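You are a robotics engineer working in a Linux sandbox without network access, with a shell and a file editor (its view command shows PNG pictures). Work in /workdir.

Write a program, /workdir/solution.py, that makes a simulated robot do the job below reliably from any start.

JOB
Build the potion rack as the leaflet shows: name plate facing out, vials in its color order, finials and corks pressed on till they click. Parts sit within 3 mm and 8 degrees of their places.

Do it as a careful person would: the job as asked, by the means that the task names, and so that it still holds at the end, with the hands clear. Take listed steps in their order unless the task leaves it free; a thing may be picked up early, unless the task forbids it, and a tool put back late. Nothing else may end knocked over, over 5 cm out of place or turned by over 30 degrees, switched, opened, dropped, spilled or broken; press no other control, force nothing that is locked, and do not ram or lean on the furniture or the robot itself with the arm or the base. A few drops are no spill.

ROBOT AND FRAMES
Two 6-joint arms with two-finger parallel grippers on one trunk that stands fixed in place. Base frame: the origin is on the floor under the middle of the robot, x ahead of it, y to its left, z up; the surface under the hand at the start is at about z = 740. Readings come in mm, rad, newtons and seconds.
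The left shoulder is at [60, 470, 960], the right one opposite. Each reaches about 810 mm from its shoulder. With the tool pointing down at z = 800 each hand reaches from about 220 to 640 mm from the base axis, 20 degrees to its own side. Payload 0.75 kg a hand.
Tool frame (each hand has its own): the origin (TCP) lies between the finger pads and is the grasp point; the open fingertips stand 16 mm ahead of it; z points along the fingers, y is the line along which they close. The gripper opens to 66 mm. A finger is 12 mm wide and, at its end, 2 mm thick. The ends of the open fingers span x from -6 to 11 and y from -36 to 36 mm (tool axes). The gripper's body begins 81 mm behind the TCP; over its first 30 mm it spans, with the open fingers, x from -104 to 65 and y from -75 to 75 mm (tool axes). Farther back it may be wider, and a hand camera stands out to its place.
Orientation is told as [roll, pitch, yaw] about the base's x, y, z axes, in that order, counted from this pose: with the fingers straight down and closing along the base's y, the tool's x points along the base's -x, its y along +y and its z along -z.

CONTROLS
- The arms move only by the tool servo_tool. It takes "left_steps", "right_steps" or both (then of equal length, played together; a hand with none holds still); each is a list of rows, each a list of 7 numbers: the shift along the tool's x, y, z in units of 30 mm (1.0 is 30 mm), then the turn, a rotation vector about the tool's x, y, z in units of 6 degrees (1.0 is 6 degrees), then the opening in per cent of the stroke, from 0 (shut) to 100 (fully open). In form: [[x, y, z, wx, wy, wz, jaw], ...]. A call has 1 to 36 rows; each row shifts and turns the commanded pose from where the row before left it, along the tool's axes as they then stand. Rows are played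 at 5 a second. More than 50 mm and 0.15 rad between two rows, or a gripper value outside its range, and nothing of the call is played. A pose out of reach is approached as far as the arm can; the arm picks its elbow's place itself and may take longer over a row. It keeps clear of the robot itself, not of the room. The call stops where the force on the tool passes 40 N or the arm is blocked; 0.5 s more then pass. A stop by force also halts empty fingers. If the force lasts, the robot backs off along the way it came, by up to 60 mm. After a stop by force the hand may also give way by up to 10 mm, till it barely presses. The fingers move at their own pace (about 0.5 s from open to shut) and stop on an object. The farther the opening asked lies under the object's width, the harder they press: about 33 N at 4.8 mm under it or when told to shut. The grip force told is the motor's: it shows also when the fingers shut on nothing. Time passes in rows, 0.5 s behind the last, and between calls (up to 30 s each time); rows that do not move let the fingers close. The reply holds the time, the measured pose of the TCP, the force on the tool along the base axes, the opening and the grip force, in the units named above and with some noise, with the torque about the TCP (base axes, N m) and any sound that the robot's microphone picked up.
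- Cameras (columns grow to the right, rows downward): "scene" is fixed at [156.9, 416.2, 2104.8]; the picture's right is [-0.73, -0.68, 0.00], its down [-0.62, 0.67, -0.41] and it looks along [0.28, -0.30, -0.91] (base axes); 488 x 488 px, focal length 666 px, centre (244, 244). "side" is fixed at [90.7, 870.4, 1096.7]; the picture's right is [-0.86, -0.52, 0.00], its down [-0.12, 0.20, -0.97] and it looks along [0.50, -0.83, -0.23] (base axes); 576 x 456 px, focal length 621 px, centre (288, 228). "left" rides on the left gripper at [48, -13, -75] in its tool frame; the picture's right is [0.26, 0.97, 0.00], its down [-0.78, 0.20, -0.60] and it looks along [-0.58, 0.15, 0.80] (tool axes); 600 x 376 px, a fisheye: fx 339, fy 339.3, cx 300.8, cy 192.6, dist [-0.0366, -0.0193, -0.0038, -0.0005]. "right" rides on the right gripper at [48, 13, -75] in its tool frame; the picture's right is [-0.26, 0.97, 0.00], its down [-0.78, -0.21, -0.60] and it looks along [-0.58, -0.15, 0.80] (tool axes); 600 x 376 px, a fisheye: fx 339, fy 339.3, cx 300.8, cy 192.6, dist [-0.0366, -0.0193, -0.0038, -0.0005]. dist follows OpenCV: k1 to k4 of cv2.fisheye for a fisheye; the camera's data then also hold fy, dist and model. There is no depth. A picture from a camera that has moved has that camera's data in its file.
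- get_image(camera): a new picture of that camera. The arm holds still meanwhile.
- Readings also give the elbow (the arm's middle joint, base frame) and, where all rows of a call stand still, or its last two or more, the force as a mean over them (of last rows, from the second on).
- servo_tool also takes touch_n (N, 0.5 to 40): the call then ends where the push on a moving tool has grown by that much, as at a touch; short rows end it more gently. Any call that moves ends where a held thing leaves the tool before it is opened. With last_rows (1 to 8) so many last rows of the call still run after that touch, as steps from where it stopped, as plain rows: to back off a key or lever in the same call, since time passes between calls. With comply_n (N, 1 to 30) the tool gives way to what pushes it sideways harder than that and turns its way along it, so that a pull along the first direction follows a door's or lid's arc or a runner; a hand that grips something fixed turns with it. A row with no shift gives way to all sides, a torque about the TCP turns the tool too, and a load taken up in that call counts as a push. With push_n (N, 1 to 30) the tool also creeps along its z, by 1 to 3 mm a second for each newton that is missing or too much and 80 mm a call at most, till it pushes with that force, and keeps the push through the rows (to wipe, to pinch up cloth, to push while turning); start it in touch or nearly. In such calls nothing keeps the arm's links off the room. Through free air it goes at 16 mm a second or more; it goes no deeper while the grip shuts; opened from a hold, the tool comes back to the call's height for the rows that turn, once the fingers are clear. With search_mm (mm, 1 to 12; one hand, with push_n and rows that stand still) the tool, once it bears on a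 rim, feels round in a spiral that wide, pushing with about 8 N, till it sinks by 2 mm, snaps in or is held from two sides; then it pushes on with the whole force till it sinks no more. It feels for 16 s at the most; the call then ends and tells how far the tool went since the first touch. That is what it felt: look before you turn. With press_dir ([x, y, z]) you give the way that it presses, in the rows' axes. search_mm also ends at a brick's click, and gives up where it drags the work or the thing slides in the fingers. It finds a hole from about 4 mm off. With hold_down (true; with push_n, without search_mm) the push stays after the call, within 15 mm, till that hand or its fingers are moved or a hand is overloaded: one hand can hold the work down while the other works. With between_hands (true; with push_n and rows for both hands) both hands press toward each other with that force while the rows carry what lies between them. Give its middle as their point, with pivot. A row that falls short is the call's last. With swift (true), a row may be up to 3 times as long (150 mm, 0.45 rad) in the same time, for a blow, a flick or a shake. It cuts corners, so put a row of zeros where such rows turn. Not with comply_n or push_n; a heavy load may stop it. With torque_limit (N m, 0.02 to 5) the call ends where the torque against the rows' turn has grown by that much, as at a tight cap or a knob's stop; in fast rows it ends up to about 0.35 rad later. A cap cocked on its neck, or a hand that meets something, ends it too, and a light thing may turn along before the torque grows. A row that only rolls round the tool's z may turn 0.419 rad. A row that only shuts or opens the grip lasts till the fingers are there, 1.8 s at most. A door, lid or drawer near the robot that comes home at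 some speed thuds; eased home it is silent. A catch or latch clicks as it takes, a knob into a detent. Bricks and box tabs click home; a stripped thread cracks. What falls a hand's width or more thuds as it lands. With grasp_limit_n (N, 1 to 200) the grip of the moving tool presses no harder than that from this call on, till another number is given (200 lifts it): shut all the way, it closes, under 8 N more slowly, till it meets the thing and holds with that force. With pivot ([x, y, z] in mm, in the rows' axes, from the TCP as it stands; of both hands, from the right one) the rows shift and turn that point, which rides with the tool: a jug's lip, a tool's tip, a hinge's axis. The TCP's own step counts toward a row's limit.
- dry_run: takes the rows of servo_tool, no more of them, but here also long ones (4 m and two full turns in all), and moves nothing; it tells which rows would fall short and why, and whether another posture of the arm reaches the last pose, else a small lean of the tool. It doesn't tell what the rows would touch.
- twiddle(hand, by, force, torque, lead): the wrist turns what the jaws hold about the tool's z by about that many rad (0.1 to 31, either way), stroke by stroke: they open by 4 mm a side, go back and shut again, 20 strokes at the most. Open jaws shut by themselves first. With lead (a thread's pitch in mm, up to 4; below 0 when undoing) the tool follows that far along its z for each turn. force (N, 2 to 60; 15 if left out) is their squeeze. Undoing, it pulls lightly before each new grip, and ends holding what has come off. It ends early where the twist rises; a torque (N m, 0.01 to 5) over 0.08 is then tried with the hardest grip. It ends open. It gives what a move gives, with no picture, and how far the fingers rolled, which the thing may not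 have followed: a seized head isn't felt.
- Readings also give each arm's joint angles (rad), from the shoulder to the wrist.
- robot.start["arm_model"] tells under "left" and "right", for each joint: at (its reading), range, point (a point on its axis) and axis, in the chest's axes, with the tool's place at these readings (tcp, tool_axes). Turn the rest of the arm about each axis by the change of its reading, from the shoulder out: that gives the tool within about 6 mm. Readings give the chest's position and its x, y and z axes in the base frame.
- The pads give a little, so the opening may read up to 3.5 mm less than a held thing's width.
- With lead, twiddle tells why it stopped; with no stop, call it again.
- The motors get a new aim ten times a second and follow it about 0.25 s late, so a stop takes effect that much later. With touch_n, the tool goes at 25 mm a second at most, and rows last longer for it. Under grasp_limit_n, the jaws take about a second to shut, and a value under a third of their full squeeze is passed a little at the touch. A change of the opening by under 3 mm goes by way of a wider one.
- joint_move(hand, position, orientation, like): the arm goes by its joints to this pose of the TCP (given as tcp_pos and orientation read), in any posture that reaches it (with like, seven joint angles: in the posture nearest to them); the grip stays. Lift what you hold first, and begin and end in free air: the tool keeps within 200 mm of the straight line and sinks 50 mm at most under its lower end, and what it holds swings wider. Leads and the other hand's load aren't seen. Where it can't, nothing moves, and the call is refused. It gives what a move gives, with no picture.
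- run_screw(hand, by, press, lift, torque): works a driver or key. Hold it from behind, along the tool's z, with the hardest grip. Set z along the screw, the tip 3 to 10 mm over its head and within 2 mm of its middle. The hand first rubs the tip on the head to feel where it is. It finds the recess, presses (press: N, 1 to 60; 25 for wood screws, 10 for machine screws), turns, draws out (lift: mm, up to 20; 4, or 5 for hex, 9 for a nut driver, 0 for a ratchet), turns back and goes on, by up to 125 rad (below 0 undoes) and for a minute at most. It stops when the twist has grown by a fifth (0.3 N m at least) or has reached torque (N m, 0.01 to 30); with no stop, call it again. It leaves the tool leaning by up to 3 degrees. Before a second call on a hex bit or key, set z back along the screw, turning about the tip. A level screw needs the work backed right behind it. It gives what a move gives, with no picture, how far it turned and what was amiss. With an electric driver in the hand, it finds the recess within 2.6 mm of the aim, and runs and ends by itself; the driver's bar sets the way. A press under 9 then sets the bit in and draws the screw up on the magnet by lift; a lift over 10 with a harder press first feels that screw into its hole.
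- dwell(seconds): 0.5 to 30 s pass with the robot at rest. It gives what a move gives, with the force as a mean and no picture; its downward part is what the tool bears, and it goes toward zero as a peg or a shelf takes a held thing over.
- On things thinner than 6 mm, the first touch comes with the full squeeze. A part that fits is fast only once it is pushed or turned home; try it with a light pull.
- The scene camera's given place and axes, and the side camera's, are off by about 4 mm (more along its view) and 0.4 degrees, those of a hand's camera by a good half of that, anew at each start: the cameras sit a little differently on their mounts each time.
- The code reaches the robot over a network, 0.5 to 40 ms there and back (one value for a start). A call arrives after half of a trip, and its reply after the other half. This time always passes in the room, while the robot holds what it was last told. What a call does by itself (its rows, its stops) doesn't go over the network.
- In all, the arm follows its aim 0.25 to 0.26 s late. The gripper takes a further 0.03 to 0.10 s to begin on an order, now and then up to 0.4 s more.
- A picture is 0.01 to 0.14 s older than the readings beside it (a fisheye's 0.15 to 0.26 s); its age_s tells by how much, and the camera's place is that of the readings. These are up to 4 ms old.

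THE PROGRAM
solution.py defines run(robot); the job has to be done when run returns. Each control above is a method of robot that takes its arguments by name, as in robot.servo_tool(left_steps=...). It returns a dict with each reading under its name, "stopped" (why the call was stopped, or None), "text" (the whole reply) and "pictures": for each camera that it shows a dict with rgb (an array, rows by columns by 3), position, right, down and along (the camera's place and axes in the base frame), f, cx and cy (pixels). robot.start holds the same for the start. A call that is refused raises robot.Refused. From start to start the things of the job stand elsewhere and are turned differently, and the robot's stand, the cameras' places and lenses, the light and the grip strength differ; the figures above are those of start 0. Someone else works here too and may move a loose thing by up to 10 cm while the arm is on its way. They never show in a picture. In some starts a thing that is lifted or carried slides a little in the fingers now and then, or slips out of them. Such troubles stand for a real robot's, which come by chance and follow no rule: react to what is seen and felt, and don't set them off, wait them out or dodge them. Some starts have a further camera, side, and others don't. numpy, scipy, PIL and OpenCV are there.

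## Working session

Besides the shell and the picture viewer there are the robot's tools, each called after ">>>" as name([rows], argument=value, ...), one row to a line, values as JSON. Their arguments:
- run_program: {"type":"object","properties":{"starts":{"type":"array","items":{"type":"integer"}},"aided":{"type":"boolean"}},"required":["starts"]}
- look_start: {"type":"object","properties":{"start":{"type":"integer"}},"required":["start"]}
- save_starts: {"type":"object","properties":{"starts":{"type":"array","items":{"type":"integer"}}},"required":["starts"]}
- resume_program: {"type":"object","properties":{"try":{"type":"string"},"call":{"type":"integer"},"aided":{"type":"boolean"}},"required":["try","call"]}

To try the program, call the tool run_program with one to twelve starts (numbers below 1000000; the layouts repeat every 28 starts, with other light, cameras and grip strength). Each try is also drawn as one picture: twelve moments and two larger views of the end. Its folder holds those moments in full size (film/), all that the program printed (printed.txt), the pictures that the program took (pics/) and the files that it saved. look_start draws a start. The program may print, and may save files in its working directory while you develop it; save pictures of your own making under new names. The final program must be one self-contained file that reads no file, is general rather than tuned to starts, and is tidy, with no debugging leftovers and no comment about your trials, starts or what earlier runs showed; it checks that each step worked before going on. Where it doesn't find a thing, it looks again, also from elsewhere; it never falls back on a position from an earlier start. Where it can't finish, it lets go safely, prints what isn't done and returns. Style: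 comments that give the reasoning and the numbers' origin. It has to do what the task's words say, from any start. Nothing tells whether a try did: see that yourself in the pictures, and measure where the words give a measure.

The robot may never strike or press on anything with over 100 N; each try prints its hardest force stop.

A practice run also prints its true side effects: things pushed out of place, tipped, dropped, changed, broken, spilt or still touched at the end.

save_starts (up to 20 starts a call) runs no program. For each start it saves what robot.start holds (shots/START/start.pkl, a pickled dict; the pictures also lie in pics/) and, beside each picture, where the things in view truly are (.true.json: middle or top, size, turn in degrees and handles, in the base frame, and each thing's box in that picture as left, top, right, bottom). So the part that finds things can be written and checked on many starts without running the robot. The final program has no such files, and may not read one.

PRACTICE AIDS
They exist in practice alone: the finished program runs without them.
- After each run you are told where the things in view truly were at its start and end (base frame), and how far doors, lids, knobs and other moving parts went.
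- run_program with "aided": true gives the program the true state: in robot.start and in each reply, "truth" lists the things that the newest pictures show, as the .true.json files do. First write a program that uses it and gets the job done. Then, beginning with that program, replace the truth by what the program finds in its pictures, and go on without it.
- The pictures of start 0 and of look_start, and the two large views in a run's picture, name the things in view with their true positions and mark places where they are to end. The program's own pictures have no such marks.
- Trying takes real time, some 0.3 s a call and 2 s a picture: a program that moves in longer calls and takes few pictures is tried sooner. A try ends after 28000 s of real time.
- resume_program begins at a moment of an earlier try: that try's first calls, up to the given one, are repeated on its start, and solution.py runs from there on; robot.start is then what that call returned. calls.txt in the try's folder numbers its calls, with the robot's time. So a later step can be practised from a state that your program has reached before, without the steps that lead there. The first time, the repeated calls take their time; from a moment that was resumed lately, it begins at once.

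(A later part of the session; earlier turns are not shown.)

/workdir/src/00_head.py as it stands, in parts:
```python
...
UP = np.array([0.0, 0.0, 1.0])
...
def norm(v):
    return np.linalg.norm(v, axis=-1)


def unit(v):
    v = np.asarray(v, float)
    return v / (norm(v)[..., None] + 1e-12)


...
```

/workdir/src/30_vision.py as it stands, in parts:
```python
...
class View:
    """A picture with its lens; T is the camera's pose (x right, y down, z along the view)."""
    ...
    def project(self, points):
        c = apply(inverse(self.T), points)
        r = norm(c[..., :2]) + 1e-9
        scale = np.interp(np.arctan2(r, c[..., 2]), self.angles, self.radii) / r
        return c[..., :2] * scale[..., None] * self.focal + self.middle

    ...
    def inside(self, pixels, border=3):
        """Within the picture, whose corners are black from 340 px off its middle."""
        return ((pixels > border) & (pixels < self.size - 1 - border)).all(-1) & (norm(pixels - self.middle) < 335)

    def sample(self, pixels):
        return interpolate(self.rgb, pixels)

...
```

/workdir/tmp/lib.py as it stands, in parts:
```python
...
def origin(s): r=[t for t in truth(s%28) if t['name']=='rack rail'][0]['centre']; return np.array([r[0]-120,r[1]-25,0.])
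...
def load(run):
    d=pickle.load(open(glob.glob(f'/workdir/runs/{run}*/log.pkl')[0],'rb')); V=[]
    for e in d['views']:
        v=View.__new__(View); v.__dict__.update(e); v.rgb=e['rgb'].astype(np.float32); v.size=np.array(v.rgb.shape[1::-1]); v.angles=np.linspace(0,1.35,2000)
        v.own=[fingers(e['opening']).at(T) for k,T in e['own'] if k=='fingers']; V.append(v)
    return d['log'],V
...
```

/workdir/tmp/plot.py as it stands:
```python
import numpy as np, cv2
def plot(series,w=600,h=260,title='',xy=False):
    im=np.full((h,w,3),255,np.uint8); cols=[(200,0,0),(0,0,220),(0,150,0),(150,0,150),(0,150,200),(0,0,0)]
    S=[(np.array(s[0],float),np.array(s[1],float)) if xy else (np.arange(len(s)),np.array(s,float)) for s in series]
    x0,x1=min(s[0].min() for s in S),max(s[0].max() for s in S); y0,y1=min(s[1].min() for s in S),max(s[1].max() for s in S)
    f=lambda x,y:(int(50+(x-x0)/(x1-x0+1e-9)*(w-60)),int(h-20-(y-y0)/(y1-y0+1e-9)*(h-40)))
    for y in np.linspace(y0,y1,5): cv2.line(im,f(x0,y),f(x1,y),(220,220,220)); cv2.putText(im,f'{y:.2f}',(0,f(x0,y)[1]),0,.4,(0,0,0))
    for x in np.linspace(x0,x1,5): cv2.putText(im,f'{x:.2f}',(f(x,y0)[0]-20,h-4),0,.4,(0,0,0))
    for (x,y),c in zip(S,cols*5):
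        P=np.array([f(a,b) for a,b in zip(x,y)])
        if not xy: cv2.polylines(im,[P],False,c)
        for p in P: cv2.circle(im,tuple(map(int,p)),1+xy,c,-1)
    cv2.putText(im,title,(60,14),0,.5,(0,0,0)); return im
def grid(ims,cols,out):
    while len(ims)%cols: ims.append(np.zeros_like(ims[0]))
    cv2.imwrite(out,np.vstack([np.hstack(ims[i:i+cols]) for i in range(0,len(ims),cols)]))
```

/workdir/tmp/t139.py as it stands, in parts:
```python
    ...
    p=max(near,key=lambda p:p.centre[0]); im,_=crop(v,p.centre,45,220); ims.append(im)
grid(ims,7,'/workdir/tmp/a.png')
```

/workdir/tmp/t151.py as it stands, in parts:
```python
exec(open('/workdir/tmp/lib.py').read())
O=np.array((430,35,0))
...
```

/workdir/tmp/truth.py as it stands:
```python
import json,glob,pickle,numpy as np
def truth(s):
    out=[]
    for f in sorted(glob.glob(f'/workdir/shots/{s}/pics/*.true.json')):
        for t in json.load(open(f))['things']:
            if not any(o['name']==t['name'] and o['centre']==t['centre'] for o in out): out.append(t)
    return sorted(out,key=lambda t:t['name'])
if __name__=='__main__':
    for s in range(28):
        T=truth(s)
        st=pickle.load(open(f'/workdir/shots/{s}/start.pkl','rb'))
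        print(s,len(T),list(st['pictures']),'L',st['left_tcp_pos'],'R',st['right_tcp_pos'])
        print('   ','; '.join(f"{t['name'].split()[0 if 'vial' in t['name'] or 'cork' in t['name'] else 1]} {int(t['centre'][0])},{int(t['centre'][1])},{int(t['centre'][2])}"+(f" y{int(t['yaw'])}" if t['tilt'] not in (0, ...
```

>>> run_program(starts=[236,237,238,239,240,241,242,243,244,245,246,247])

```text
start 236: the program ran to its end; ended at 1144 s after 625 calls; force stops 0; side effects: none; picture: runs/035_start236/film.png
truly, at the start (base frame, mm): name plate middle [520.0, -170.0, 771.0], turned -90.0 degrees; rack rail middle [550.0, 60.0, 765.0], turned -90.0 degrees; turned post middle [288.0, 9.0, 784.0], turned -160.0 degrees; turned post middle [343.0, 142.0, 784.0], turned 1.0 degrees; red vial middle [622.0, 354.0, 784.0], turned 65.0 degrees; yellow vial middle [334.0, 91.0, 795.0], turned -52.0 degrees; green vial middle [572.0, 253.0, 795.0], turned 69.0 degrees; blue vial middle [487.0, 245.0, 795.0], turned -18.0 degrees; purple vial middle [301.0, 387.0, 784.0], turned -155.0 degrees; acorn finial middle [347.0, -86.0, 766.0], turned 52.0 degrees; acorn finial middle [332.0, -366.0, 752.0], turned -2.0 degrees; cork stopper middle [606.0, -151.0, 752.0], turned -119.0 degrees; cork stopper middle [425.0, -212.0, 763.0], turned -14.0 degrees; cork stopper middle [266.0, -142.0, 752.0], turned 113.0 degrees; cork stopper middle [342.0, -38.0, 763.0], turned -131.0 degrees; cork stopper middle [353.0, -143.0, 763.0], turned 107.0 degrees
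truly, at the end (base frame, mm): name plate middle [390.0, 35.0, 779.0], turned -90.0 degrees; rack rail middle [430.0, 35.0, 809.0], turned -90.0 degrees; turned post middle [430.0, 158.0, 791.0], turned 148.0 degrees; turned post middle [430.0, -87.0, 791.0], turned 40.0 degrees; red vial middle [429.0, 121.0, 809.0], turned -45.0 degrees; yellow vial middle [429.0, 79.0, 809.0], turned 13.0 degrees; green vial middle [430.0, 36.0, 809.0], turned -34.0 degrees; blue vial middle [430.0, -7.0, 809.0], turned -146.0 degrees; purple vial middle [431.0, -51.0, 809.0], turned 84.0 degrees; acorn finial middle [430.0, -87.0, 829.0], turned -34.0 degrees; acorn finial middle [430.0, 158.0, 829.0], turned -71.0 degrees; cork stopper middle [430.0, 36.0, 855.0], turned -43.0 degrees; cork stopper middle [429.0, 79.0, 855.0], turned 94.0 degrees; cork stopper middle [431.0, -51.0, 855.0], turned 101.0 degrees; cork stopper middle [429.0, 121.0, 855.0], turned -31.0 degrees; cork stopper middle [430.0, -7.0, 855.0], turned 52.0 degrees
finials: the cork is no longer where it was
The rack is built.

start 237: the program ran to its end; ended at 1236 s after 681 calls; force stops 0; side effects: none; picture: runs/035_start237/film.png
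truly, at the start (base frame, mm): name plate middle [570.0, -220.0, 771.0], turned -90.0 degrees; rack rail middle [600.0, 10.0, 765.0], turned -90.0 degrees; turned post middle [291.0, 186.0, 773.0], turned 84.0 degrees; turned post middle [466.0, 232.0, 784.0], turned -147.0 degrees; red vial middle [314.0, 339.0, 784.0], turned 4.0 degrees; yellow vial middle [364.0, 1.0, 795.0], turned 166.0 degrees; green vial middle [356.0, 45.0, 795.0], turned 178.0 degrees; blue vial middle [535.0, 199.0, 795.0], turned -73.0 degrees; purple vial middle [331.0, 238.0, 795.0], turned 153.0 degrees; acorn finial middle [347.0, -136.0, 766.0], turned 90.0 degrees; acorn finial middle [349.0, -245.0, 766.0], turned -66.0 degrees; cork stopper middle [322.0, -386.0, 752.0], turned 9.0 degrees; cork stopper middle [371.0, -371.0, 752.0], turned -163.0 degrees; cork stopper middle [422.0, -374.0, 752.0], turned 134.0 degrees; cork stopper middle [341.0, -178.0, 763.0], turned -176.0 degrees; cork stopper middle [543.0, -93.0, 763.0], turned 175.0 degrees
truly, at the end (base frame, mm): name plate middle [439.0, -14.0, 779.0], turned -90.0 degrees; rack rail middle [479.0, -15.0, 809.0], turned -90.0 degrees; turned post middle [479.0, 107.0, 791.0], turned 2.0 degrees; turned post middle [479.0, -137.0, 791.0], turned 77.0 degrees; red vial middle [478.0, 71.0, 809.0], turned -123.0 degrees; yellow vial middle [479.0, 28.0, 809.0], turned 45.0 degrees; green vial middle [479.0, -15.0, 809.0], turned -177.0 degrees; blue vial middle [478.0, -58.0, 809.0], turned -56.0 degrees; purple vial middle [479.0, -100.0, 809.0], turned 13.0 degrees; acorn finial middle [479.0, 107.0, 829.0], turned 66.0 degrees; acorn finial middle [479.0, -137.0, 829.0], turned -109.0 degrees; cork stopper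 middle [479.0, -100.0, 855.0], turned -147.0 degrees; cork stopper middle [479.0, 28.0, 855.0], turned -144.0 degrees; cork stopper middle [478.0, -58.0, 855.0], turned 149.0 degrees; cork stopper middle [479.0, -15.0, 855.0], turned -144.0 degrees; cork stopper middle [478.0, 71.0, 855.0], turned 137.0 degrees
The rack is built.

start 238: the program ran to its end; ended at 1298 s after 673 calls; force stops 0; side effects: none; picture: runs/035_start238/film.png
truly, at the start (base frame, mm): name plate middle [570.0, -220.0, 771.0], turned -90.0 degrees; rack rail middle [600.0, 10.0, 765.0], turned -90.0 degrees; turned post middle [539.0, 110.0, 784.0], turned 81.0 degrees; turned post middle [304.0, -9.0, 773.0], turned 28.0 degrees; red vial middle [471.0, 347.0, 784.0], turned -22.0 degrees; yellow vial middle [603.0, 221.0, 795.0], turned 31.0 degrees; green vial middle [366.0, 82.0, 795.0], turned -52.0 degrees; blue vial middle [544.0, 58.0, 795.0], turned -21.0 degrees; purple vial middle [373.0, 201.0, 795.0], turned 153.0 degrees; acorn finial middle [492.0, -342.0, 766.0], turned -156.0 degrees; acorn finial middle [657.0, -337.0, 755.0], turned -175.0 degrees; cork stopper middle [444.0, -198.0, 763.0], turned 48.0 degrees; cork stopper middle [315.0, -118.0, 752.0], turned -104.0 degrees; cork stopper middle [296.0, -204.0, 752.0], turned 112.0 degrees; cork stopper middle [519.0, -385.0, 752.0], turned -12.0 degrees; cork stopper middle [306.0, -296.0, 752.0], turned 9.0 degrees
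truly, at the end (base frame, mm): name plate middle [440.0, -15.0, 779.0], turned -90.0 degrees; rack rail middle [480.0, -14.0, 809.0], turned -90.0 degrees; turned post middle [480.0, -136.0, 791.0], turned -17.0 degrees; turned post middle [479.0, 107.0, 791.0], turned -25.0 degrees; red vial middle [479.0, 71.0, 809.0], turned -131.0 degrees; yellow vial middle [479.0, 29.0, 809.0], turned -73.0 degrees; green vial middle [480.0, -14.0, 809.0], turned -65.0 degrees; blue vial middle [479.0, -58.0, 809.0], turned 80.0 degrees; purple vial middle [481.0, -100.0, 809.0], turned -4.0 degrees; acorn finial middle [480.0, -136.0, 829.0], turned 109.0 degrees; acorn finial middle [479.0, 107.0, 829.0], turned 139.0 degrees; cork stopper middle [479.0, -58.0, 855.0], turned 3.0 degrees; cork stopper middle [479.0, 71.0, 855.0], turned 25.0 degrees; cork stopper middle [480.0, -14.0, 855.0], turned 34.0 degrees; cork stopper middle [479.0, 29.0, 855.0], turned 81.0 degrees; cork stopper middle [481.0, -100.0, 855.0], turned -64.0 degrees
corks: the cork was not caught
The rack is built.

start 239: the program ran to its end; ended at 1279 s after 670 calls; force stops 0; side effects: none; picture: runs/035_start239/film.png
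truly, at the start (base frame, mm): name plate middle [570.0, -220.0, 771.0], turned -90.0 degrees; rack rail middle [600.0, 10.0, 765.0], turned -90.0 degrees; turned post middle [376.0, 203.0, 784.0], turned 28.0 degrees; turned post middle [289.0, 150.0, 773.0], turned -20.0 degrees; red vial middle [396.0, 55.0, 795.0], turned 169.0 degrees; yellow vial middle [400.0, 351.0, 784.0], turned 3.0 degrees; green vial middle [542.0, 134.0, 795.0], turned -88.0 degrees; blue vial middle [515.0, 340.0, 784.0], turned 63.0 degrees; purple vial middle [474.0, 155.0, 795.0], turned 118.0 degrees; acorn finial middle [431.0, -232.0, 766.0], turned -63.0 degrees; acorn finial middle [370.0, -49.0, 766.0], turned 102.0 degrees; cork stopper middle [300.0, -294.0, 752.0], turned 92.0 degrees; cork stopper middle [383.0, -108.0, 763.0], turned 13.0 degrees; cork stopper middle [534.0, -263.0, 763.0], turned 172.0 degrees; cork stopper middle [685.0, -292.0, 752.0], turned 75.0 degrees; cork stopper middle [382.0, -174.0, 763.0], turned -11.0 degrees
truly, at the end (base frame, mm): name plate middle [439.0, -14.0, 779.0], turned -90.0 degrees; rack rail middle [479.0, -15.0, 809.0], turned -90.0 degrees; turned post middle [479.0, 107.0, 791.0], turned -106.0 degrees; turned post middle [479.0, -136.0, 791.0], turned -76.0 degrees; red vial middle [478.0, 72.0, 809.0], turned 54.0 degrees; yellow vial middle [479.0, 30.0, 809.0], turned -101.0 degrees; green vial middle [479.0, -14.0, 809.0], turned 176.0 degrees; blue vial middle [479.0, -58.0, 809.0], turned 88.0 degrees; purple vial middle [479.0, -101.0, 809.0], turned -40.0 degrees; acorn finial middle [479.0, 107.0, 829.0], turned 69.0 degrees; acorn finial middle [479.0, -136.0, 829.0], turned 50.0 degrees; cork stopper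 middle [479.0, -101.0, 855.0], turned -104.0 degrees; cork stopper middle [479.0, 30.0, 855.0], turned -8.0 degrees; cork stopper middle [479.0, -58.0, 855.0], turned 122.0 degrees; cork stopper middle [478.0, 72.0, 855.0], turned -168.0 degrees; cork stopper middle [479.0, -14.0, 855.0], turned -58.0 degrees
The rack is built.

start 240: the program ran to its end; ended at 1518 s after 777 calls; force stops 0; side effects: none; picture: runs/035_start240/film.png
truly, at the start (base frame, mm): name plate middle [570.0, -220.0, 771.0], turned -90.0 degrees; rack rail middle [600.0, 10.0, 765.0], turned -90.0 degrees; turned post middle [691.0, 261.0, 750.0], turned -93.0 degrees; turned post middle [384.0, -16.0, 784.0], turned 168.0 degrees; red vial middle [689.0, 104.0, 757.0], turned 98.0 degrees; yellow vial middle [357.0, 217.0, 795.0], turned -145.0 degrees; green vial middle [355.0, 140.0, 795.0], turned -159.0 degrees; blue vial middle [297.0, 241.0, 784.0], turned 28.0 degrees; purple vial middle [517.0, 220.0, 795.0], turned 77.0 degrees; acorn finial middle [388.0, -401.0, 755.0], turned 163.0 degrees; acorn finial middle [348.0, -78.0, 766.0], turned 122.0 degrees; cork stopper middle [360.0, -187.0, 763.0], turned 71.0 degrees; cork stopper middle [395.0, -73.0, 763.0], turned -143.0 degrees; cork stopper middle [553.0, -117.0, 763.0], turned 78.0 degrees; cork stopper middle [687.0, -317.0, 752.0], turned 21.0 degrees; cork stopper middle [626.0, -218.0, 763.0], turned -122.0 degrees
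truly, at the end (base frame, mm): name plate middle [438.0, -16.0, 779.0], turned -90.0 degrees; rack rail middle [478.0, -16.0, 809.0], turned -90.0 degrees; turned post middle [476.0, 106.0, 791.0], turned -105.0 degrees; turned post middle [479.0, -138.0, 791.0], turned -118.0 degrees; red vial middle [478.0, 71.0, 809.0], turned -171.0 degrees; yellow vial middle [477.0, 27.0, 809.0], turned 99.0 degrees; green vial middle [477.0, -16.0, 809.0], turned -111.0 degrees; blue vial middle [477.0, -59.0, 809.0], turned 112.0 degrees; purple vial middle [478.0, -101.0, 809.0], turned -57.0 degrees; acorn finial middle [479.0, -138.0, 829.0], turned 38.0 degrees; acorn finial middle [476.0, 106.0, 829.0], turned 73.0 degrees; cork stopper middle [478.0, -101.0, 855.0], turned -17.0 degrees; cork stopper middle [478.0, 71.0, 855.0], turned 150.0 degrees; cork stopper middle [477.0, -16.0, 855.0], turned 8.0 degrees; cork stopper middle [477.0, 27.0, 855.0], turned 97.0 degrees; cork stopper middle [477.0, -59.0, 855.0], turned -160.0 degrees
name plate: the plate has slipped too far in the fingers
posts: the post has slipped too far in the fingers
The rack is built.

start 241: the program ran to its end; ended at 1446 s after 821 calls; force stops 0; side effects: none; picture: runs/035_start241/film.png
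truly, at the start (base frame, mm): name plate middle [620.0, -270.0, 771.0], turned -90.0 degrees; rack rail middle [650.0, -40.0, 765.0], turned -90.0 degrees; turned post middle [626.0, 158.0, 784.0], turned -36.0 degrees; turned post middle [451.0, 281.0, 773.0], turned -141.0 degrees; red vial middle [720.0, 248.0, 784.0], turned 166.0 degrees; yellow vial middle [686.0, 168.0, 795.0], turned -113.0 degrees; green vial middle [573.0, 155.0, 795.0], turned -15.0 degrees; blue vial middle [357.0, 34.0, 784.0], turned -8.0 degrees; purple vial middle [410.0, 160.0, 795.0], turned -135.0 degrees; acorn finial middle [352.0, -126.0, 755.0], turned -60.0 degrees; acorn finial middle [347.0, -422.0, 755.0], turned -113.0 degrees; cork stopper middle [348.0, -73.0, 752.0], turned -18.0 degrees; cork stopper middle [387.0, -293.0, 763.0], turned -27.0 degrees; cork stopper middle [431.0, -209.0, 763.0], turned -79.0 degrees; cork stopper middle [420.0, -138.0, 763.0], turned -88.0 degrees; cork stopper middle [530.0, -414.0, 752.0], turned 50.0 degrees
truly, at the end (base frame, mm): name plate middle [491.0, -63.0, 779.0], turned -90.0 degrees; rack rail middle [531.0, -64.0, 809.0], turned -90.0 degrees; turned post middle [531.0, -185.0, 791.0], turned -44.0 degrees; turned post middle [530.0, 59.0, 791.0], turned 157.0 degrees; red vial middle [531.0, 22.0, 809.0], turned 121.0 degrees; yellow vial middle [531.0, -20.0, 809.0], turned 137.0 degrees; green vial middle [531.0, -63.0, 809.0], turned 149.0 degrees; blue vial middle [530.0, -106.0, 809.0], turned 11.0 degrees; purple vial middle [530.0, -150.0, 809.0], turned -93.0 degrees; acorn finial middle [530.0, 59.0, 829.0], turned -75.0 degrees; acorn finial middle [531.0, -185.0, 829.0], turned -179.0 degrees;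 cork stopper middle [531.0, 22.0, 855.0], turned -41.0 degrees; cork stopper middle [530.0, -150.0, 855.0], turned 7.0 degrees; cork stopper middle [530.0, -106.0, 855.0], turned -59.0 degrees; cork stopper middle [531.0, -20.0, 855.0], turned -157.0 degrees; cork stopper middle [531.0, -63.0, 855.0], turned 13.0 degrees
finials: the finial was not caught
yellow vial: the yellow is no longer where it was
yellow vial: the yellow isn't home yet
The rack is built.

start 242: the program ran to its end; ended at 1340 s after 699 calls; force stops 0; side effects: none; picture: runs/035_start242/film.png
truly, at the start (base frame, mm): name plate middle [570.0, -220.0, 771.0], turned -90.0 degrees; rack rail middle [600.0, 10.0, 765.0], turned -90.0 degrees; turned post middle [368.0, -53.0, 784.0], turned 29.0 degrees; turned post middle [382.0, 131.0, 784.0], turned -173.0 degrees; red vial middle [335.0, 196.0, 795.0], turned -136.0 degrees; yellow vial middle [592.0, 332.0, 792.0], turned -66.0 degrees; green vial middle [442.0, 349.0, 784.0], turned -83.0 degrees; blue vial middle [356.0, 334.0, 784.0], turned 102.0 degrees; purple vial middle [386.0, 33.0, 795.0], turned -29.0 degrees; acorn finial middle [312.0, -235.0, 755.0], turned 180.0 degrees; acorn finial middle [332.0, 35.0, 766.0], turned 164.0 degrees; cork stopper middle [429.0, -332.0, 763.0], turned -40.0 degrees; cork stopper middle [481.0, -182.0, 763.0], turned -92.0 degrees; cork stopper middle [531.0, -226.0, 763.0], turned 151.0 degrees; cork stopper middle [392.0, -373.0, 752.0], turned 170.0 degrees; cork stopper middle [369.0, -164.0, 763.0], turned 84.0 degrees
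truly, at the end (base frame, mm): name plate middle [441.0, -15.0, 779.0], turned -90.0 degrees; rack rail middle [481.0, -15.0, 809.0], turned -90.0 degrees; turned post middle [480.0, -137.0, 791.0], turned -36.0 degrees; turned post middle [482.0, 107.0, 791.0], turned -177.0 degrees; red vial middle [481.0, 71.0, 809.0], turned 99.0 degrees; yellow vial middle [482.0, 28.0, 809.0], turned 121.0 degrees; green vial middle [481.0, -14.0, 809.0], turned 141.0 degrees; blue vial middle [481.0, -59.0, 809.0], turned 16.0 degrees; purple vial middle [480.0, -101.0, 809.0], turned 54.0 degrees; acorn finial middle [480.0, -137.0, 829.0], turned -98.0 degrees; acorn finial middle [482.0, 107.0, 829.0], turned -73.0 degrees; cork stopper middle [481.0, -59.0, 855.0], turned -10.0 degrees; cork stopper middle [482.0, 28.0, 855.0], turned -84.0 degrees; cork stopper middle [480.0, -101.0, 855.0], turned 80.0 degrees; cork stopper middle [481.0, -14.0, 855.0], turned 155.0 degrees; cork stopper middle [481.0, 71.0, 855.0], turned 132.0 degrees
posts: the post doesn't go in
The rack is built.

start 243: the program ran to its end; ended at 1116 s after 606 calls; force stops 0; side effects: none; picture: runs/035_start243/film.png
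truly, at the start (base frame, mm): name plate middle [520.0, -170.0, 771.0], turned -90.0 degrees; rack rail middle [550.0, 60.0, 765.0], turned -90.0 degrees; turned post middle [292.0, 379.0, 773.0], turned 52.0 degrees; turned post middle [348.0, 412.0, 750.0], turned -2.0 degrees; red vial middle [317.0, 251.0, 795.0], turned -116.0 degrees; yellow vial middle [325.0, -17.0, 795.0], turned -175.0 degrees; green vial middle [526.0, 265.0, 795.0], turned 38.0 degrees; blue vial middle [409.0, 216.0, 795.0], turned 75.0 degrees; purple vial middle [556.0, 382.0, 792.0], turned 12.0 degrees; acorn finial middle [576.0, -130.0, 766.0], turned -139.0 degrees; acorn finial middle [282.0, -60.0, 766.0], turned -81.0 degrees; cork stopper middle [332.0, -309.0, 750.0], turned -66.0 degrees; cork stopper middle [410.0, -156.0, 763.0], turned -92.0 degrees; cork stopper middle [614.0, -241.0, 752.0], turned 110.0 degrees; cork stopper middle [339.0, -180.0, 763.0], turned 81.0 degrees; cork stopper middle [621.0, 70.0, 750.0], turned 89.0 degrees
truly, at the end (base frame, mm): name plate middle [389.0, 35.0, 779.0], turned -90.0 degrees; rack rail middle [429.0, 35.0, 809.0], turned -90.0 degrees; turned post middle [429.0, 157.0, 791.0], turned -150.0 degrees; turned post middle [429.0, -87.0, 791.0], turned 120.0 degrees; red vial middle [430.0, 121.0, 809.0], turned -77.0 degrees; yellow vial middle [429.0, 78.0, 809.0], turned 72.0 degrees; green vial middle [429.0, 34.0, 809.0], turned -102.0 degrees; blue vial middle [429.0, -8.0, 809.0], turned -39.0 degrees; purple vial middle [429.0, -52.0, 809.0], turned -166.0 degrees; acorn finial middle [429.0, -87.0, 829.0], turned -115.0 degrees; acorn finial middle [429.0, 157.0, 829.0], turned -125.0 degrees; cork stopper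 middle [429.0, 78.0, 855.0], turned 71.0 degrees; cork stopper middle [429.0, 34.0, 855.0], turned -69.0 degrees; cork stopper middle [429.0, -8.0, 855.0], turned 150.0 degrees; cork stopper middle [429.0, -52.0, 855.0], turned -73.0 degrees; cork stopper middle [430.0, 121.0, 855.0], turned 119.0 degrees
The rack is built.

start 244: the program ran to its end; ended at 1415 s after 759 calls; force stops 0; side effects: none; picture: runs/035_start244/film.png
truly, at the start (base frame, mm): name plate middle [570.0, -170.0, 771.0], turned -90.0 degrees; rack rail middle [600.0, 60.0, 765.0], turned -90.0 degrees; turned post middle [688.0, 145.0, 753.0], turned -99.0 degrees; turned post middle [304.0, 117.0, 773.0], turned -25.0 degrees; red vial middle [364.0, 245.0, 795.0], turned -75.0 degrees; yellow vial middle [374.0, 397.0, 784.0], turned 150.0 degrees; green vial middle [531.0, 254.0, 795.0], turned 21.0 degrees; blue vial middle [526.0, 411.0, 753.0], turned -173.0 degrees; purple vial middle [473.0, 413.0, 784.0], turned 101.0 degrees; acorn finial middle [289.0, -67.0, 755.0], turned 90.0 degrees; acorn finial middle [338.0, -171.0, 766.0], turned 35.0 degrees; cork stopper middle [349.0, -112.0, 763.0], turned -1.0 degrees; cork stopper middle [620.0, -287.0, 763.0], turned -110.0 degrees; cork stopper middle [657.0, -105.0, 752.0], turned 169.0 degrees; cork stopper middle [469.0, -343.0, 752.0], turned 176.0 degrees; cork stopper middle [695.0, -222.0, 752.0], turned 21.0 degrees
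truly, at the end (base frame, mm): name plate middle [441.0, 35.0, 779.0], turned -90.0 degrees; rack rail middle [481.0, 34.0, 809.0], turned -90.0 degrees; turned post middle [481.0, -87.0, 791.0], turned -124.0 degrees; turned post middle [480.0, 157.0, 791.0], turned -86.0 degrees; red vial middle [480.0, 121.0, 809.0], turned -41.0 degrees; yellow vial middle [481.0, 77.0, 809.0], turned 26.0 degrees; green vial middle [481.0, 35.0, 809.0], turned -103.0 degrees; blue vial middle [481.0, -9.0, 809.0], turned -121.0 degrees; purple vial middle [481.0, -51.0, 809.0], turned -47.0 degrees; acorn finial middle [480.0, 157.0, 829.0], turned -40.0 degrees; acorn finial middle [481.0, -87.0, 829.0], turned 61.0 degrees; cork stopper middle [481.0, -51.0, 855.0], turned -13.0 degrees; cork stopper middle [481.0, -9.0, 855.0], turned -122.0 degrees; cork stopper middle [480.0, 121.0, 855.0], turned 178.0 degrees; cork stopper middle [481.0, 35.0, 855.0], turned -89.0 degrees; cork stopper middle [481.0, 77.0, 855.0], turned 79.0 degrees
red vial: the red can't be seen in the hand
red vial: the red isn't home yet
corks: the cork was not caught
The rack is built.

start 245: the program ran to its end; ended at 1456 s after 814 calls; force stops 0; side effects: none; picture: runs/035_start245/film.png
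truly, at the start (base frame, mm): name plate middle [570.0, -170.0, 771.0], turned -90.0 degrees; rack rail middle [600.0, 60.0, 765.0], turned -90.0 degrees; turned post middle [488.0, 327.0, 787.0], turned -42.0 degrees; turned post middle [663.0, 252.0, 773.0], turned 17.0 degrees; red vial middle [590.0, 268.0, 795.0], turned 155.0 degrees; yellow vial middle [360.0, 77.0, 795.0], turned 125.0 degrees; green vial middle [605.0, 325.0, 798.0], turned -90.0 degrees; blue vial middle [537.0, 267.0, 795.0], turned -162.0 degrees; purple vial middle [358.0, 271.0, 795.0], turned -41.0 degrees; acorn finial middle [344.0, -310.0, 755.0], turned -107.0 degrees; acorn finial middle [294.0, -12.0, 755.0], turned -42.0 degrees; cork stopper middle [474.0, -137.0, 763.0], turned -178.0 degrees; cork stopper middle [401.0, 53.0, 763.0], turned 0.0 degrees; cork stopper middle [359.0, -54.0, 763.0], turned 139.0 degrees; cork stopper middle [331.0, -240.0, 763.0], turned -78.0 degrees; cork stopper middle [671.0, -114.0, 750.0], turned -86.0 degrees
truly, at the end (base frame, mm): name plate middle [442.0, 39.0, 779.0], turned -90.0 degrees; rack rail middle [483.0, 38.0, 809.0], turned -89.0 degrees; turned post middle [481.0, 160.0, 791.0], turned -98.0 degrees; turned post middle [484.0, -83.0, 791.0], turned 48.0 degrees; red vial middle [482.0, 124.0, 809.0], turned 150.0 degrees; yellow vial middle [483.0, 81.0, 809.0], turned -6.0 degrees; green vial middle [482.0, 38.0, 809.0], turned 150.0 degrees; blue vial middle [483.0, -5.0, 809.0], turned 79.0 degrees; purple vial middle [483.0, -47.0, 809.0], turned -180.0 degrees; acorn finial middle [484.0, -83.0, 829.0], turned -92.0 degrees; acorn finial middle [481.0, 160.0, 829.0], turned 80.0 degrees; cork stopper middle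 [483.0, -47.0, 855.0], turned 128.0 degrees; cork stopper middle [482.0, 124.0, 855.0], turned 16.0 degrees; cork stopper middle [483.0, 81.0, 855.0], turned 87.0 degrees; cork stopper middle [483.0, -5.0, 855.0], turned -130.0 degrees; cork stopper middle [482.0, 38.0, 855.0], turned -135.0 degrees
purple vial: the purple isn't home yet
purple vial: the purple isn't home yet
The rack is built.

start 246: the program ran to its end; ended at 1219 s after 688 calls; force stops 0; side effects: none; picture: runs/035_start246/film.png
truly, at the start (base frame, mm): name plate middle [570.0, -220.0, 771.0], turned -90.0 degrees; rack rail middle [600.0, 10.0, 765.0], turned -90.0 degrees; turned post middle [300.0, 71.0, 773.0], turned -113.0 degrees; turned post middle [681.0, 235.0, 773.0], turned 77.0 degrees; red vial middle [489.0, 359.0, 784.0], turned 107.0 degrees; yellow vial middle [367.0, 229.0, 795.0], turned -143.0 degrees; green vial middle [558.0, 221.0, 795.0], turned 140.0 degrees; blue vial middle [366.0, 162.0, 795.0], turned -19.0 degrees; purple vial middle [297.0, 211.0, 784.0], turned -103.0 degrees; acorn finial middle [299.0, -295.0, 755.0], turned 59.0 degrees; acorn finial middle [621.0, -264.0, 766.0], turned 163.0 degrees; cork stopper middle [430.0, -187.0, 763.0], turned -21.0 degrees; cork stopper middle [388.0, -386.0, 752.0], turned -111.0 degrees; cork stopper middle [364.0, -344.0, 763.0], turned -110.0 degrees; cork stopper middle [390.0, -119.0, 763.0], turned -28.0 degrees; cork stopper middle [543.0, -108.0, 763.0], turned -110.0 degrees
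truly, at the end (base frame, mm): name plate middle [440.0, -14.0, 779.0], turned -90.0 degrees; rack rail middle [480.0, -14.0, 809.0], turned -90.0 degrees; turned post middle [480.0, 107.0, 791.0], turned -168.0 degrees; turned post middle [480.0, -137.0, 791.0], turned 10.0 degrees; red vial middle [479.0, 72.0, 809.0], turned -5.0 degrees; yellow vial middle [480.0, 28.0, 809.0], turned 105.0 degrees; green vial middle [480.0, -15.0, 809.0], turned 19.0 degrees; blue vial middle [480.0, -57.0, 809.0], turned -3.0 degrees; purple vial middle [480.0, -100.0, 809.0], turned -89.0 degrees; acorn finial middle [480.0, -137.0, 829.0], turned 34.0 degrees; acorn finial middle [480.0, 107.0, 829.0], turned -90.0 degrees; cork stopper middle [480.0, -15.0, 855.0], turned -45.0 degrees; cork stopper middle [480.0, -57.0, 855.0], turned -100.0 degrees; cork stopper middle [480.0, -100.0, 855.0], turned 91.0 degrees; cork stopper middle [480.0, 28.0, 855.0], turned 10.0 degrees; cork stopper middle [479.0, 72.0, 855.0], turned -151.0 degrees
rail: the left arm stopped: stopped in row 9 (left hand): the held thing left the tool; the commanded pose is now the measured one
The rack is built.

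start 247: the program ran to its end; ended at 1295 s after 709 calls; force stops 0; side effects: none; picture: runs/035_start247/film.png
truly, at the start (base frame, mm): name plate middle [570.0, -220.0, 771.0], turned -90.0 degrees; rack rail middle [600.0, 10.0, 765.0], turned -90.0 degrees; turned post middle [311.0, 169.0, 773.0], turned 44.0 degrees; turned post middle [563.0, 205.0, 784.0], turned -98.0 degrees; red vial middle [332.0, 344.0, 784.0], turned -167.0 degrees; yellow vial middle [301.0, 98.0, 784.0], turned -130.0 degrees; green vial middle [616.0, 220.0, 795.0], turned 26.0 degrees; blue vial middle [427.0, 167.0, 795.0], turned -77.0 degrees; purple vial middle [411.0, 349.0, 784.0], turned 52.0 degrees; acorn finial middle [409.0, -258.0, 766.0], turned -146.0 degrees; acorn finial middle [380.0, -70.0, 766.0], turned 71.0 degrees; cork stopper middle [329.0, -232.0, 763.0], turned -71.0 degrees; cork stopper middle [531.0, -340.0, 763.0], turned -37.0 degrees; cork stopper middle [304.0, -343.0, 752.0], turned -55.0 degrees; cork stopper middle [612.0, -211.0, 763.0], turned 89.0 degrees; cork stopper middle [608.0, -269.0, 763.0], turned -93.0 degrees
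truly, at the end (base frame, mm): name plate middle [441.0, -14.0, 779.0], turned -90.0 degrees; rack rail middle [480.0, -15.0, 809.0], turned -90.0 degrees; turned post middle [481.0, 108.0, 791.0], turned 11.0 degrees; turned post middle [480.0, -136.0, 791.0], turned 94.0 degrees; red vial middle [481.0, 70.0, 809.0], turned 100.0 degrees; yellow vial middle [481.0, 28.0, 809.0], turned 113.0 degrees; green vial middle [481.0, -15.0, 809.0], turned -88.0 degrees; blue vial middle [480.0, -58.0, 809.0], turned -173.0 degrees; purple vial middle [480.0, -100.0, 809.0], turned -62.0 degrees; acorn finial middle [480.0, -136.0, 829.0], turned 31.0 degrees; acorn finial middle [481.0, 108.0, 829.0], turned 64.0 degrees; cork stopper middle [481.0, 70.0, 855.0], turned -75.0 degrees; cork stopper middle [480.0, -58.0, 855.0], turned -73.0 degrees; cork stopper middle [481.0, 28.0, 855.0], turned -71.0 degrees; cork stopper middle [481.0, -15.0, 855.0], turned 56.0 degrees; cork stopper middle [480.0, -100.0, 855.0], turned -46.0 degrees
finials: the right arm stopped: stopped in row 12 (right hand): the held thing left the tool; the commanded pose is now the measured one
finials: the finial was not caught
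blue vial: the blue is no longer where it was
The rack is built.
```

```bash
cd /workdir; cat > tmp/t155.py <<'E'
exec(open('/workdir/tmp/lib.py').read())
T=[]
for s in range(236,248):
    F=sorted(glob.glob(f'/workdir/runs/035_start{s}/pics/*.png'),key=lambda f:int(f.split('/')[-1].split('_')[0]))[-5:]
    c=origin(s)+(0,0,815); best=None
    for f in F:
        p=json.load(open(f[:-3]+'json')); p['rgb']=cv2.imread(f)[...,::-1]; v=View(p)
        pts=c+np.array([(0,-135,20),(0,135,20),(-45,0,-35),(0,0,50)])
        px=v.project(pts); dark=(v.sample(px).max(-1)<45).mean()
        sc=v.inside(px,10).mean()*2+unit(c-v.eye)[0]*1.5-dark
        if best is None or sc>best[0]: best=(sc,v,f)
    v=best[1]; z=unit(c-v.eye); x=unit(np.cross(z,UP)); y=np.cross(z,x); d=norm(c-v.eye)
    u,w=np.meshgrid(np.linspace(-175,175,480),np.linspace(-110,110,300))
    P=v.project((c+u[...,None]*x+w[...,None]*y).reshape(-1,3)).reshape(300,480,2).astype(np.float32)
    im=cv2.remap(cv2.imread(best[2]),P[...,0],P[...,1],cv2.INTER_CUBIC); cv2.putText(im,str(s),(3,18),0,.7,(0,255,255),2); T.append(im)
cv2.imwrite('/workdir/tmp/a.png',np.vstack([np.hstack(T[i:i+4]) for i in range(0,12,4)]))
E
OMP_NUM_THREADS=1 timeout 200 python3 tmp/t155.py
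```

```text
(no output)
```

View /workdir/tmp/a.png

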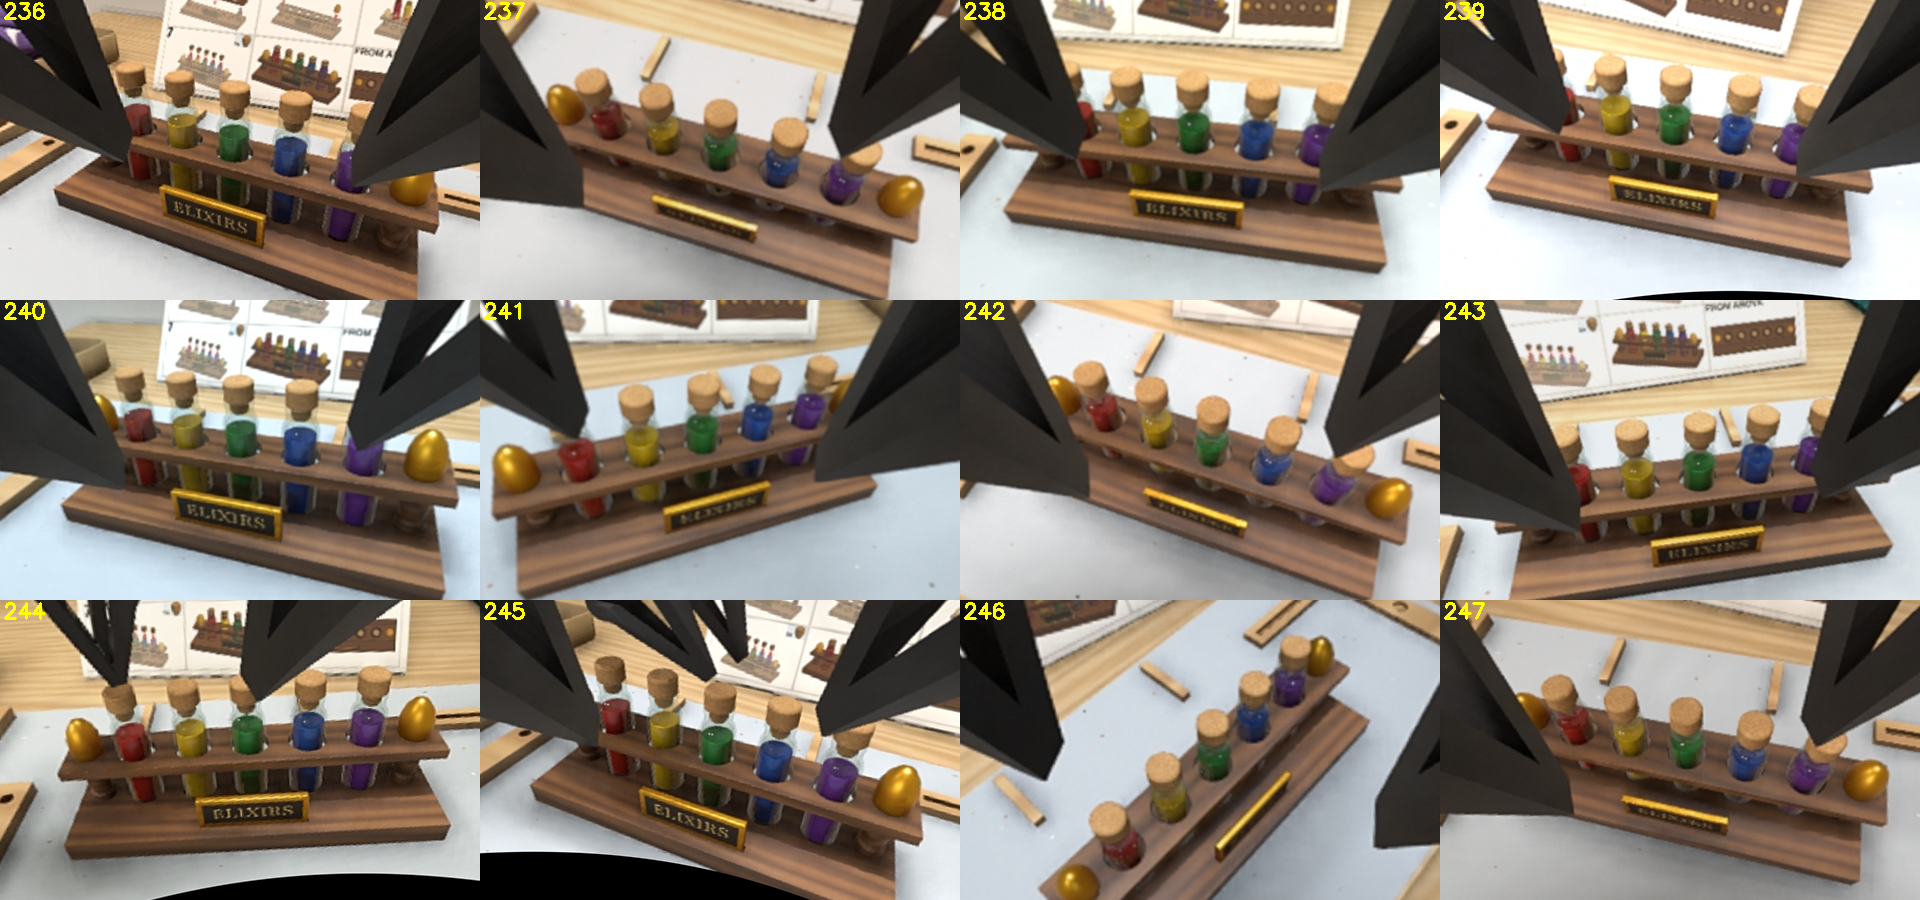

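```bash
cd /workdir; cmp solution.py runs/035_start247/solution.py && echo same-as-tried; grep -n -E "^(import|from) " solution.py; grep -n -i -E "\b(open\(|pickle|truth|dev\b|debug|todo|earlier run|my tr|in run |start [0-9]|starts\b|layout)" solution.py | cut -c1-150; grep -n "print(" solution.py; sed -n 1,22p solution.py
```

```text
same-as-tried
7:import collections
8:import contextlib
9:import copy
10:import functools
11:import itertools
12:import re
14:import cv2
15:import numpy as np
16:from scipy.spatial.transform import Rotation
2230:            print(f'{name}: {setback}')
2248:        print(setback)
2249:    print('Not done: ' + ', '.join(undone(cell)) if undone(cell) else 'The rack is built.')
"""Build the potion rack: name plate, posts, rail, finials, vials, corks.

All lengths are mm and all angles rad, unless a name or a comment says degrees.
"World" is the frame of the work board: its origin lies under the middle of the rack base's
row of holes, x points away from the robot, y to its left, and z is the height over the floor.
"""
import collections
import contextlib
import copy
import functools
import itertools
import re

import cv2
import numpy as np
from scipy.spatial.transform import Rotation

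DEG = np.pi / 180
UP = np.array([0.0, 0.0, 1.0])


# ---------------------------------------------------------------------------------------------
```

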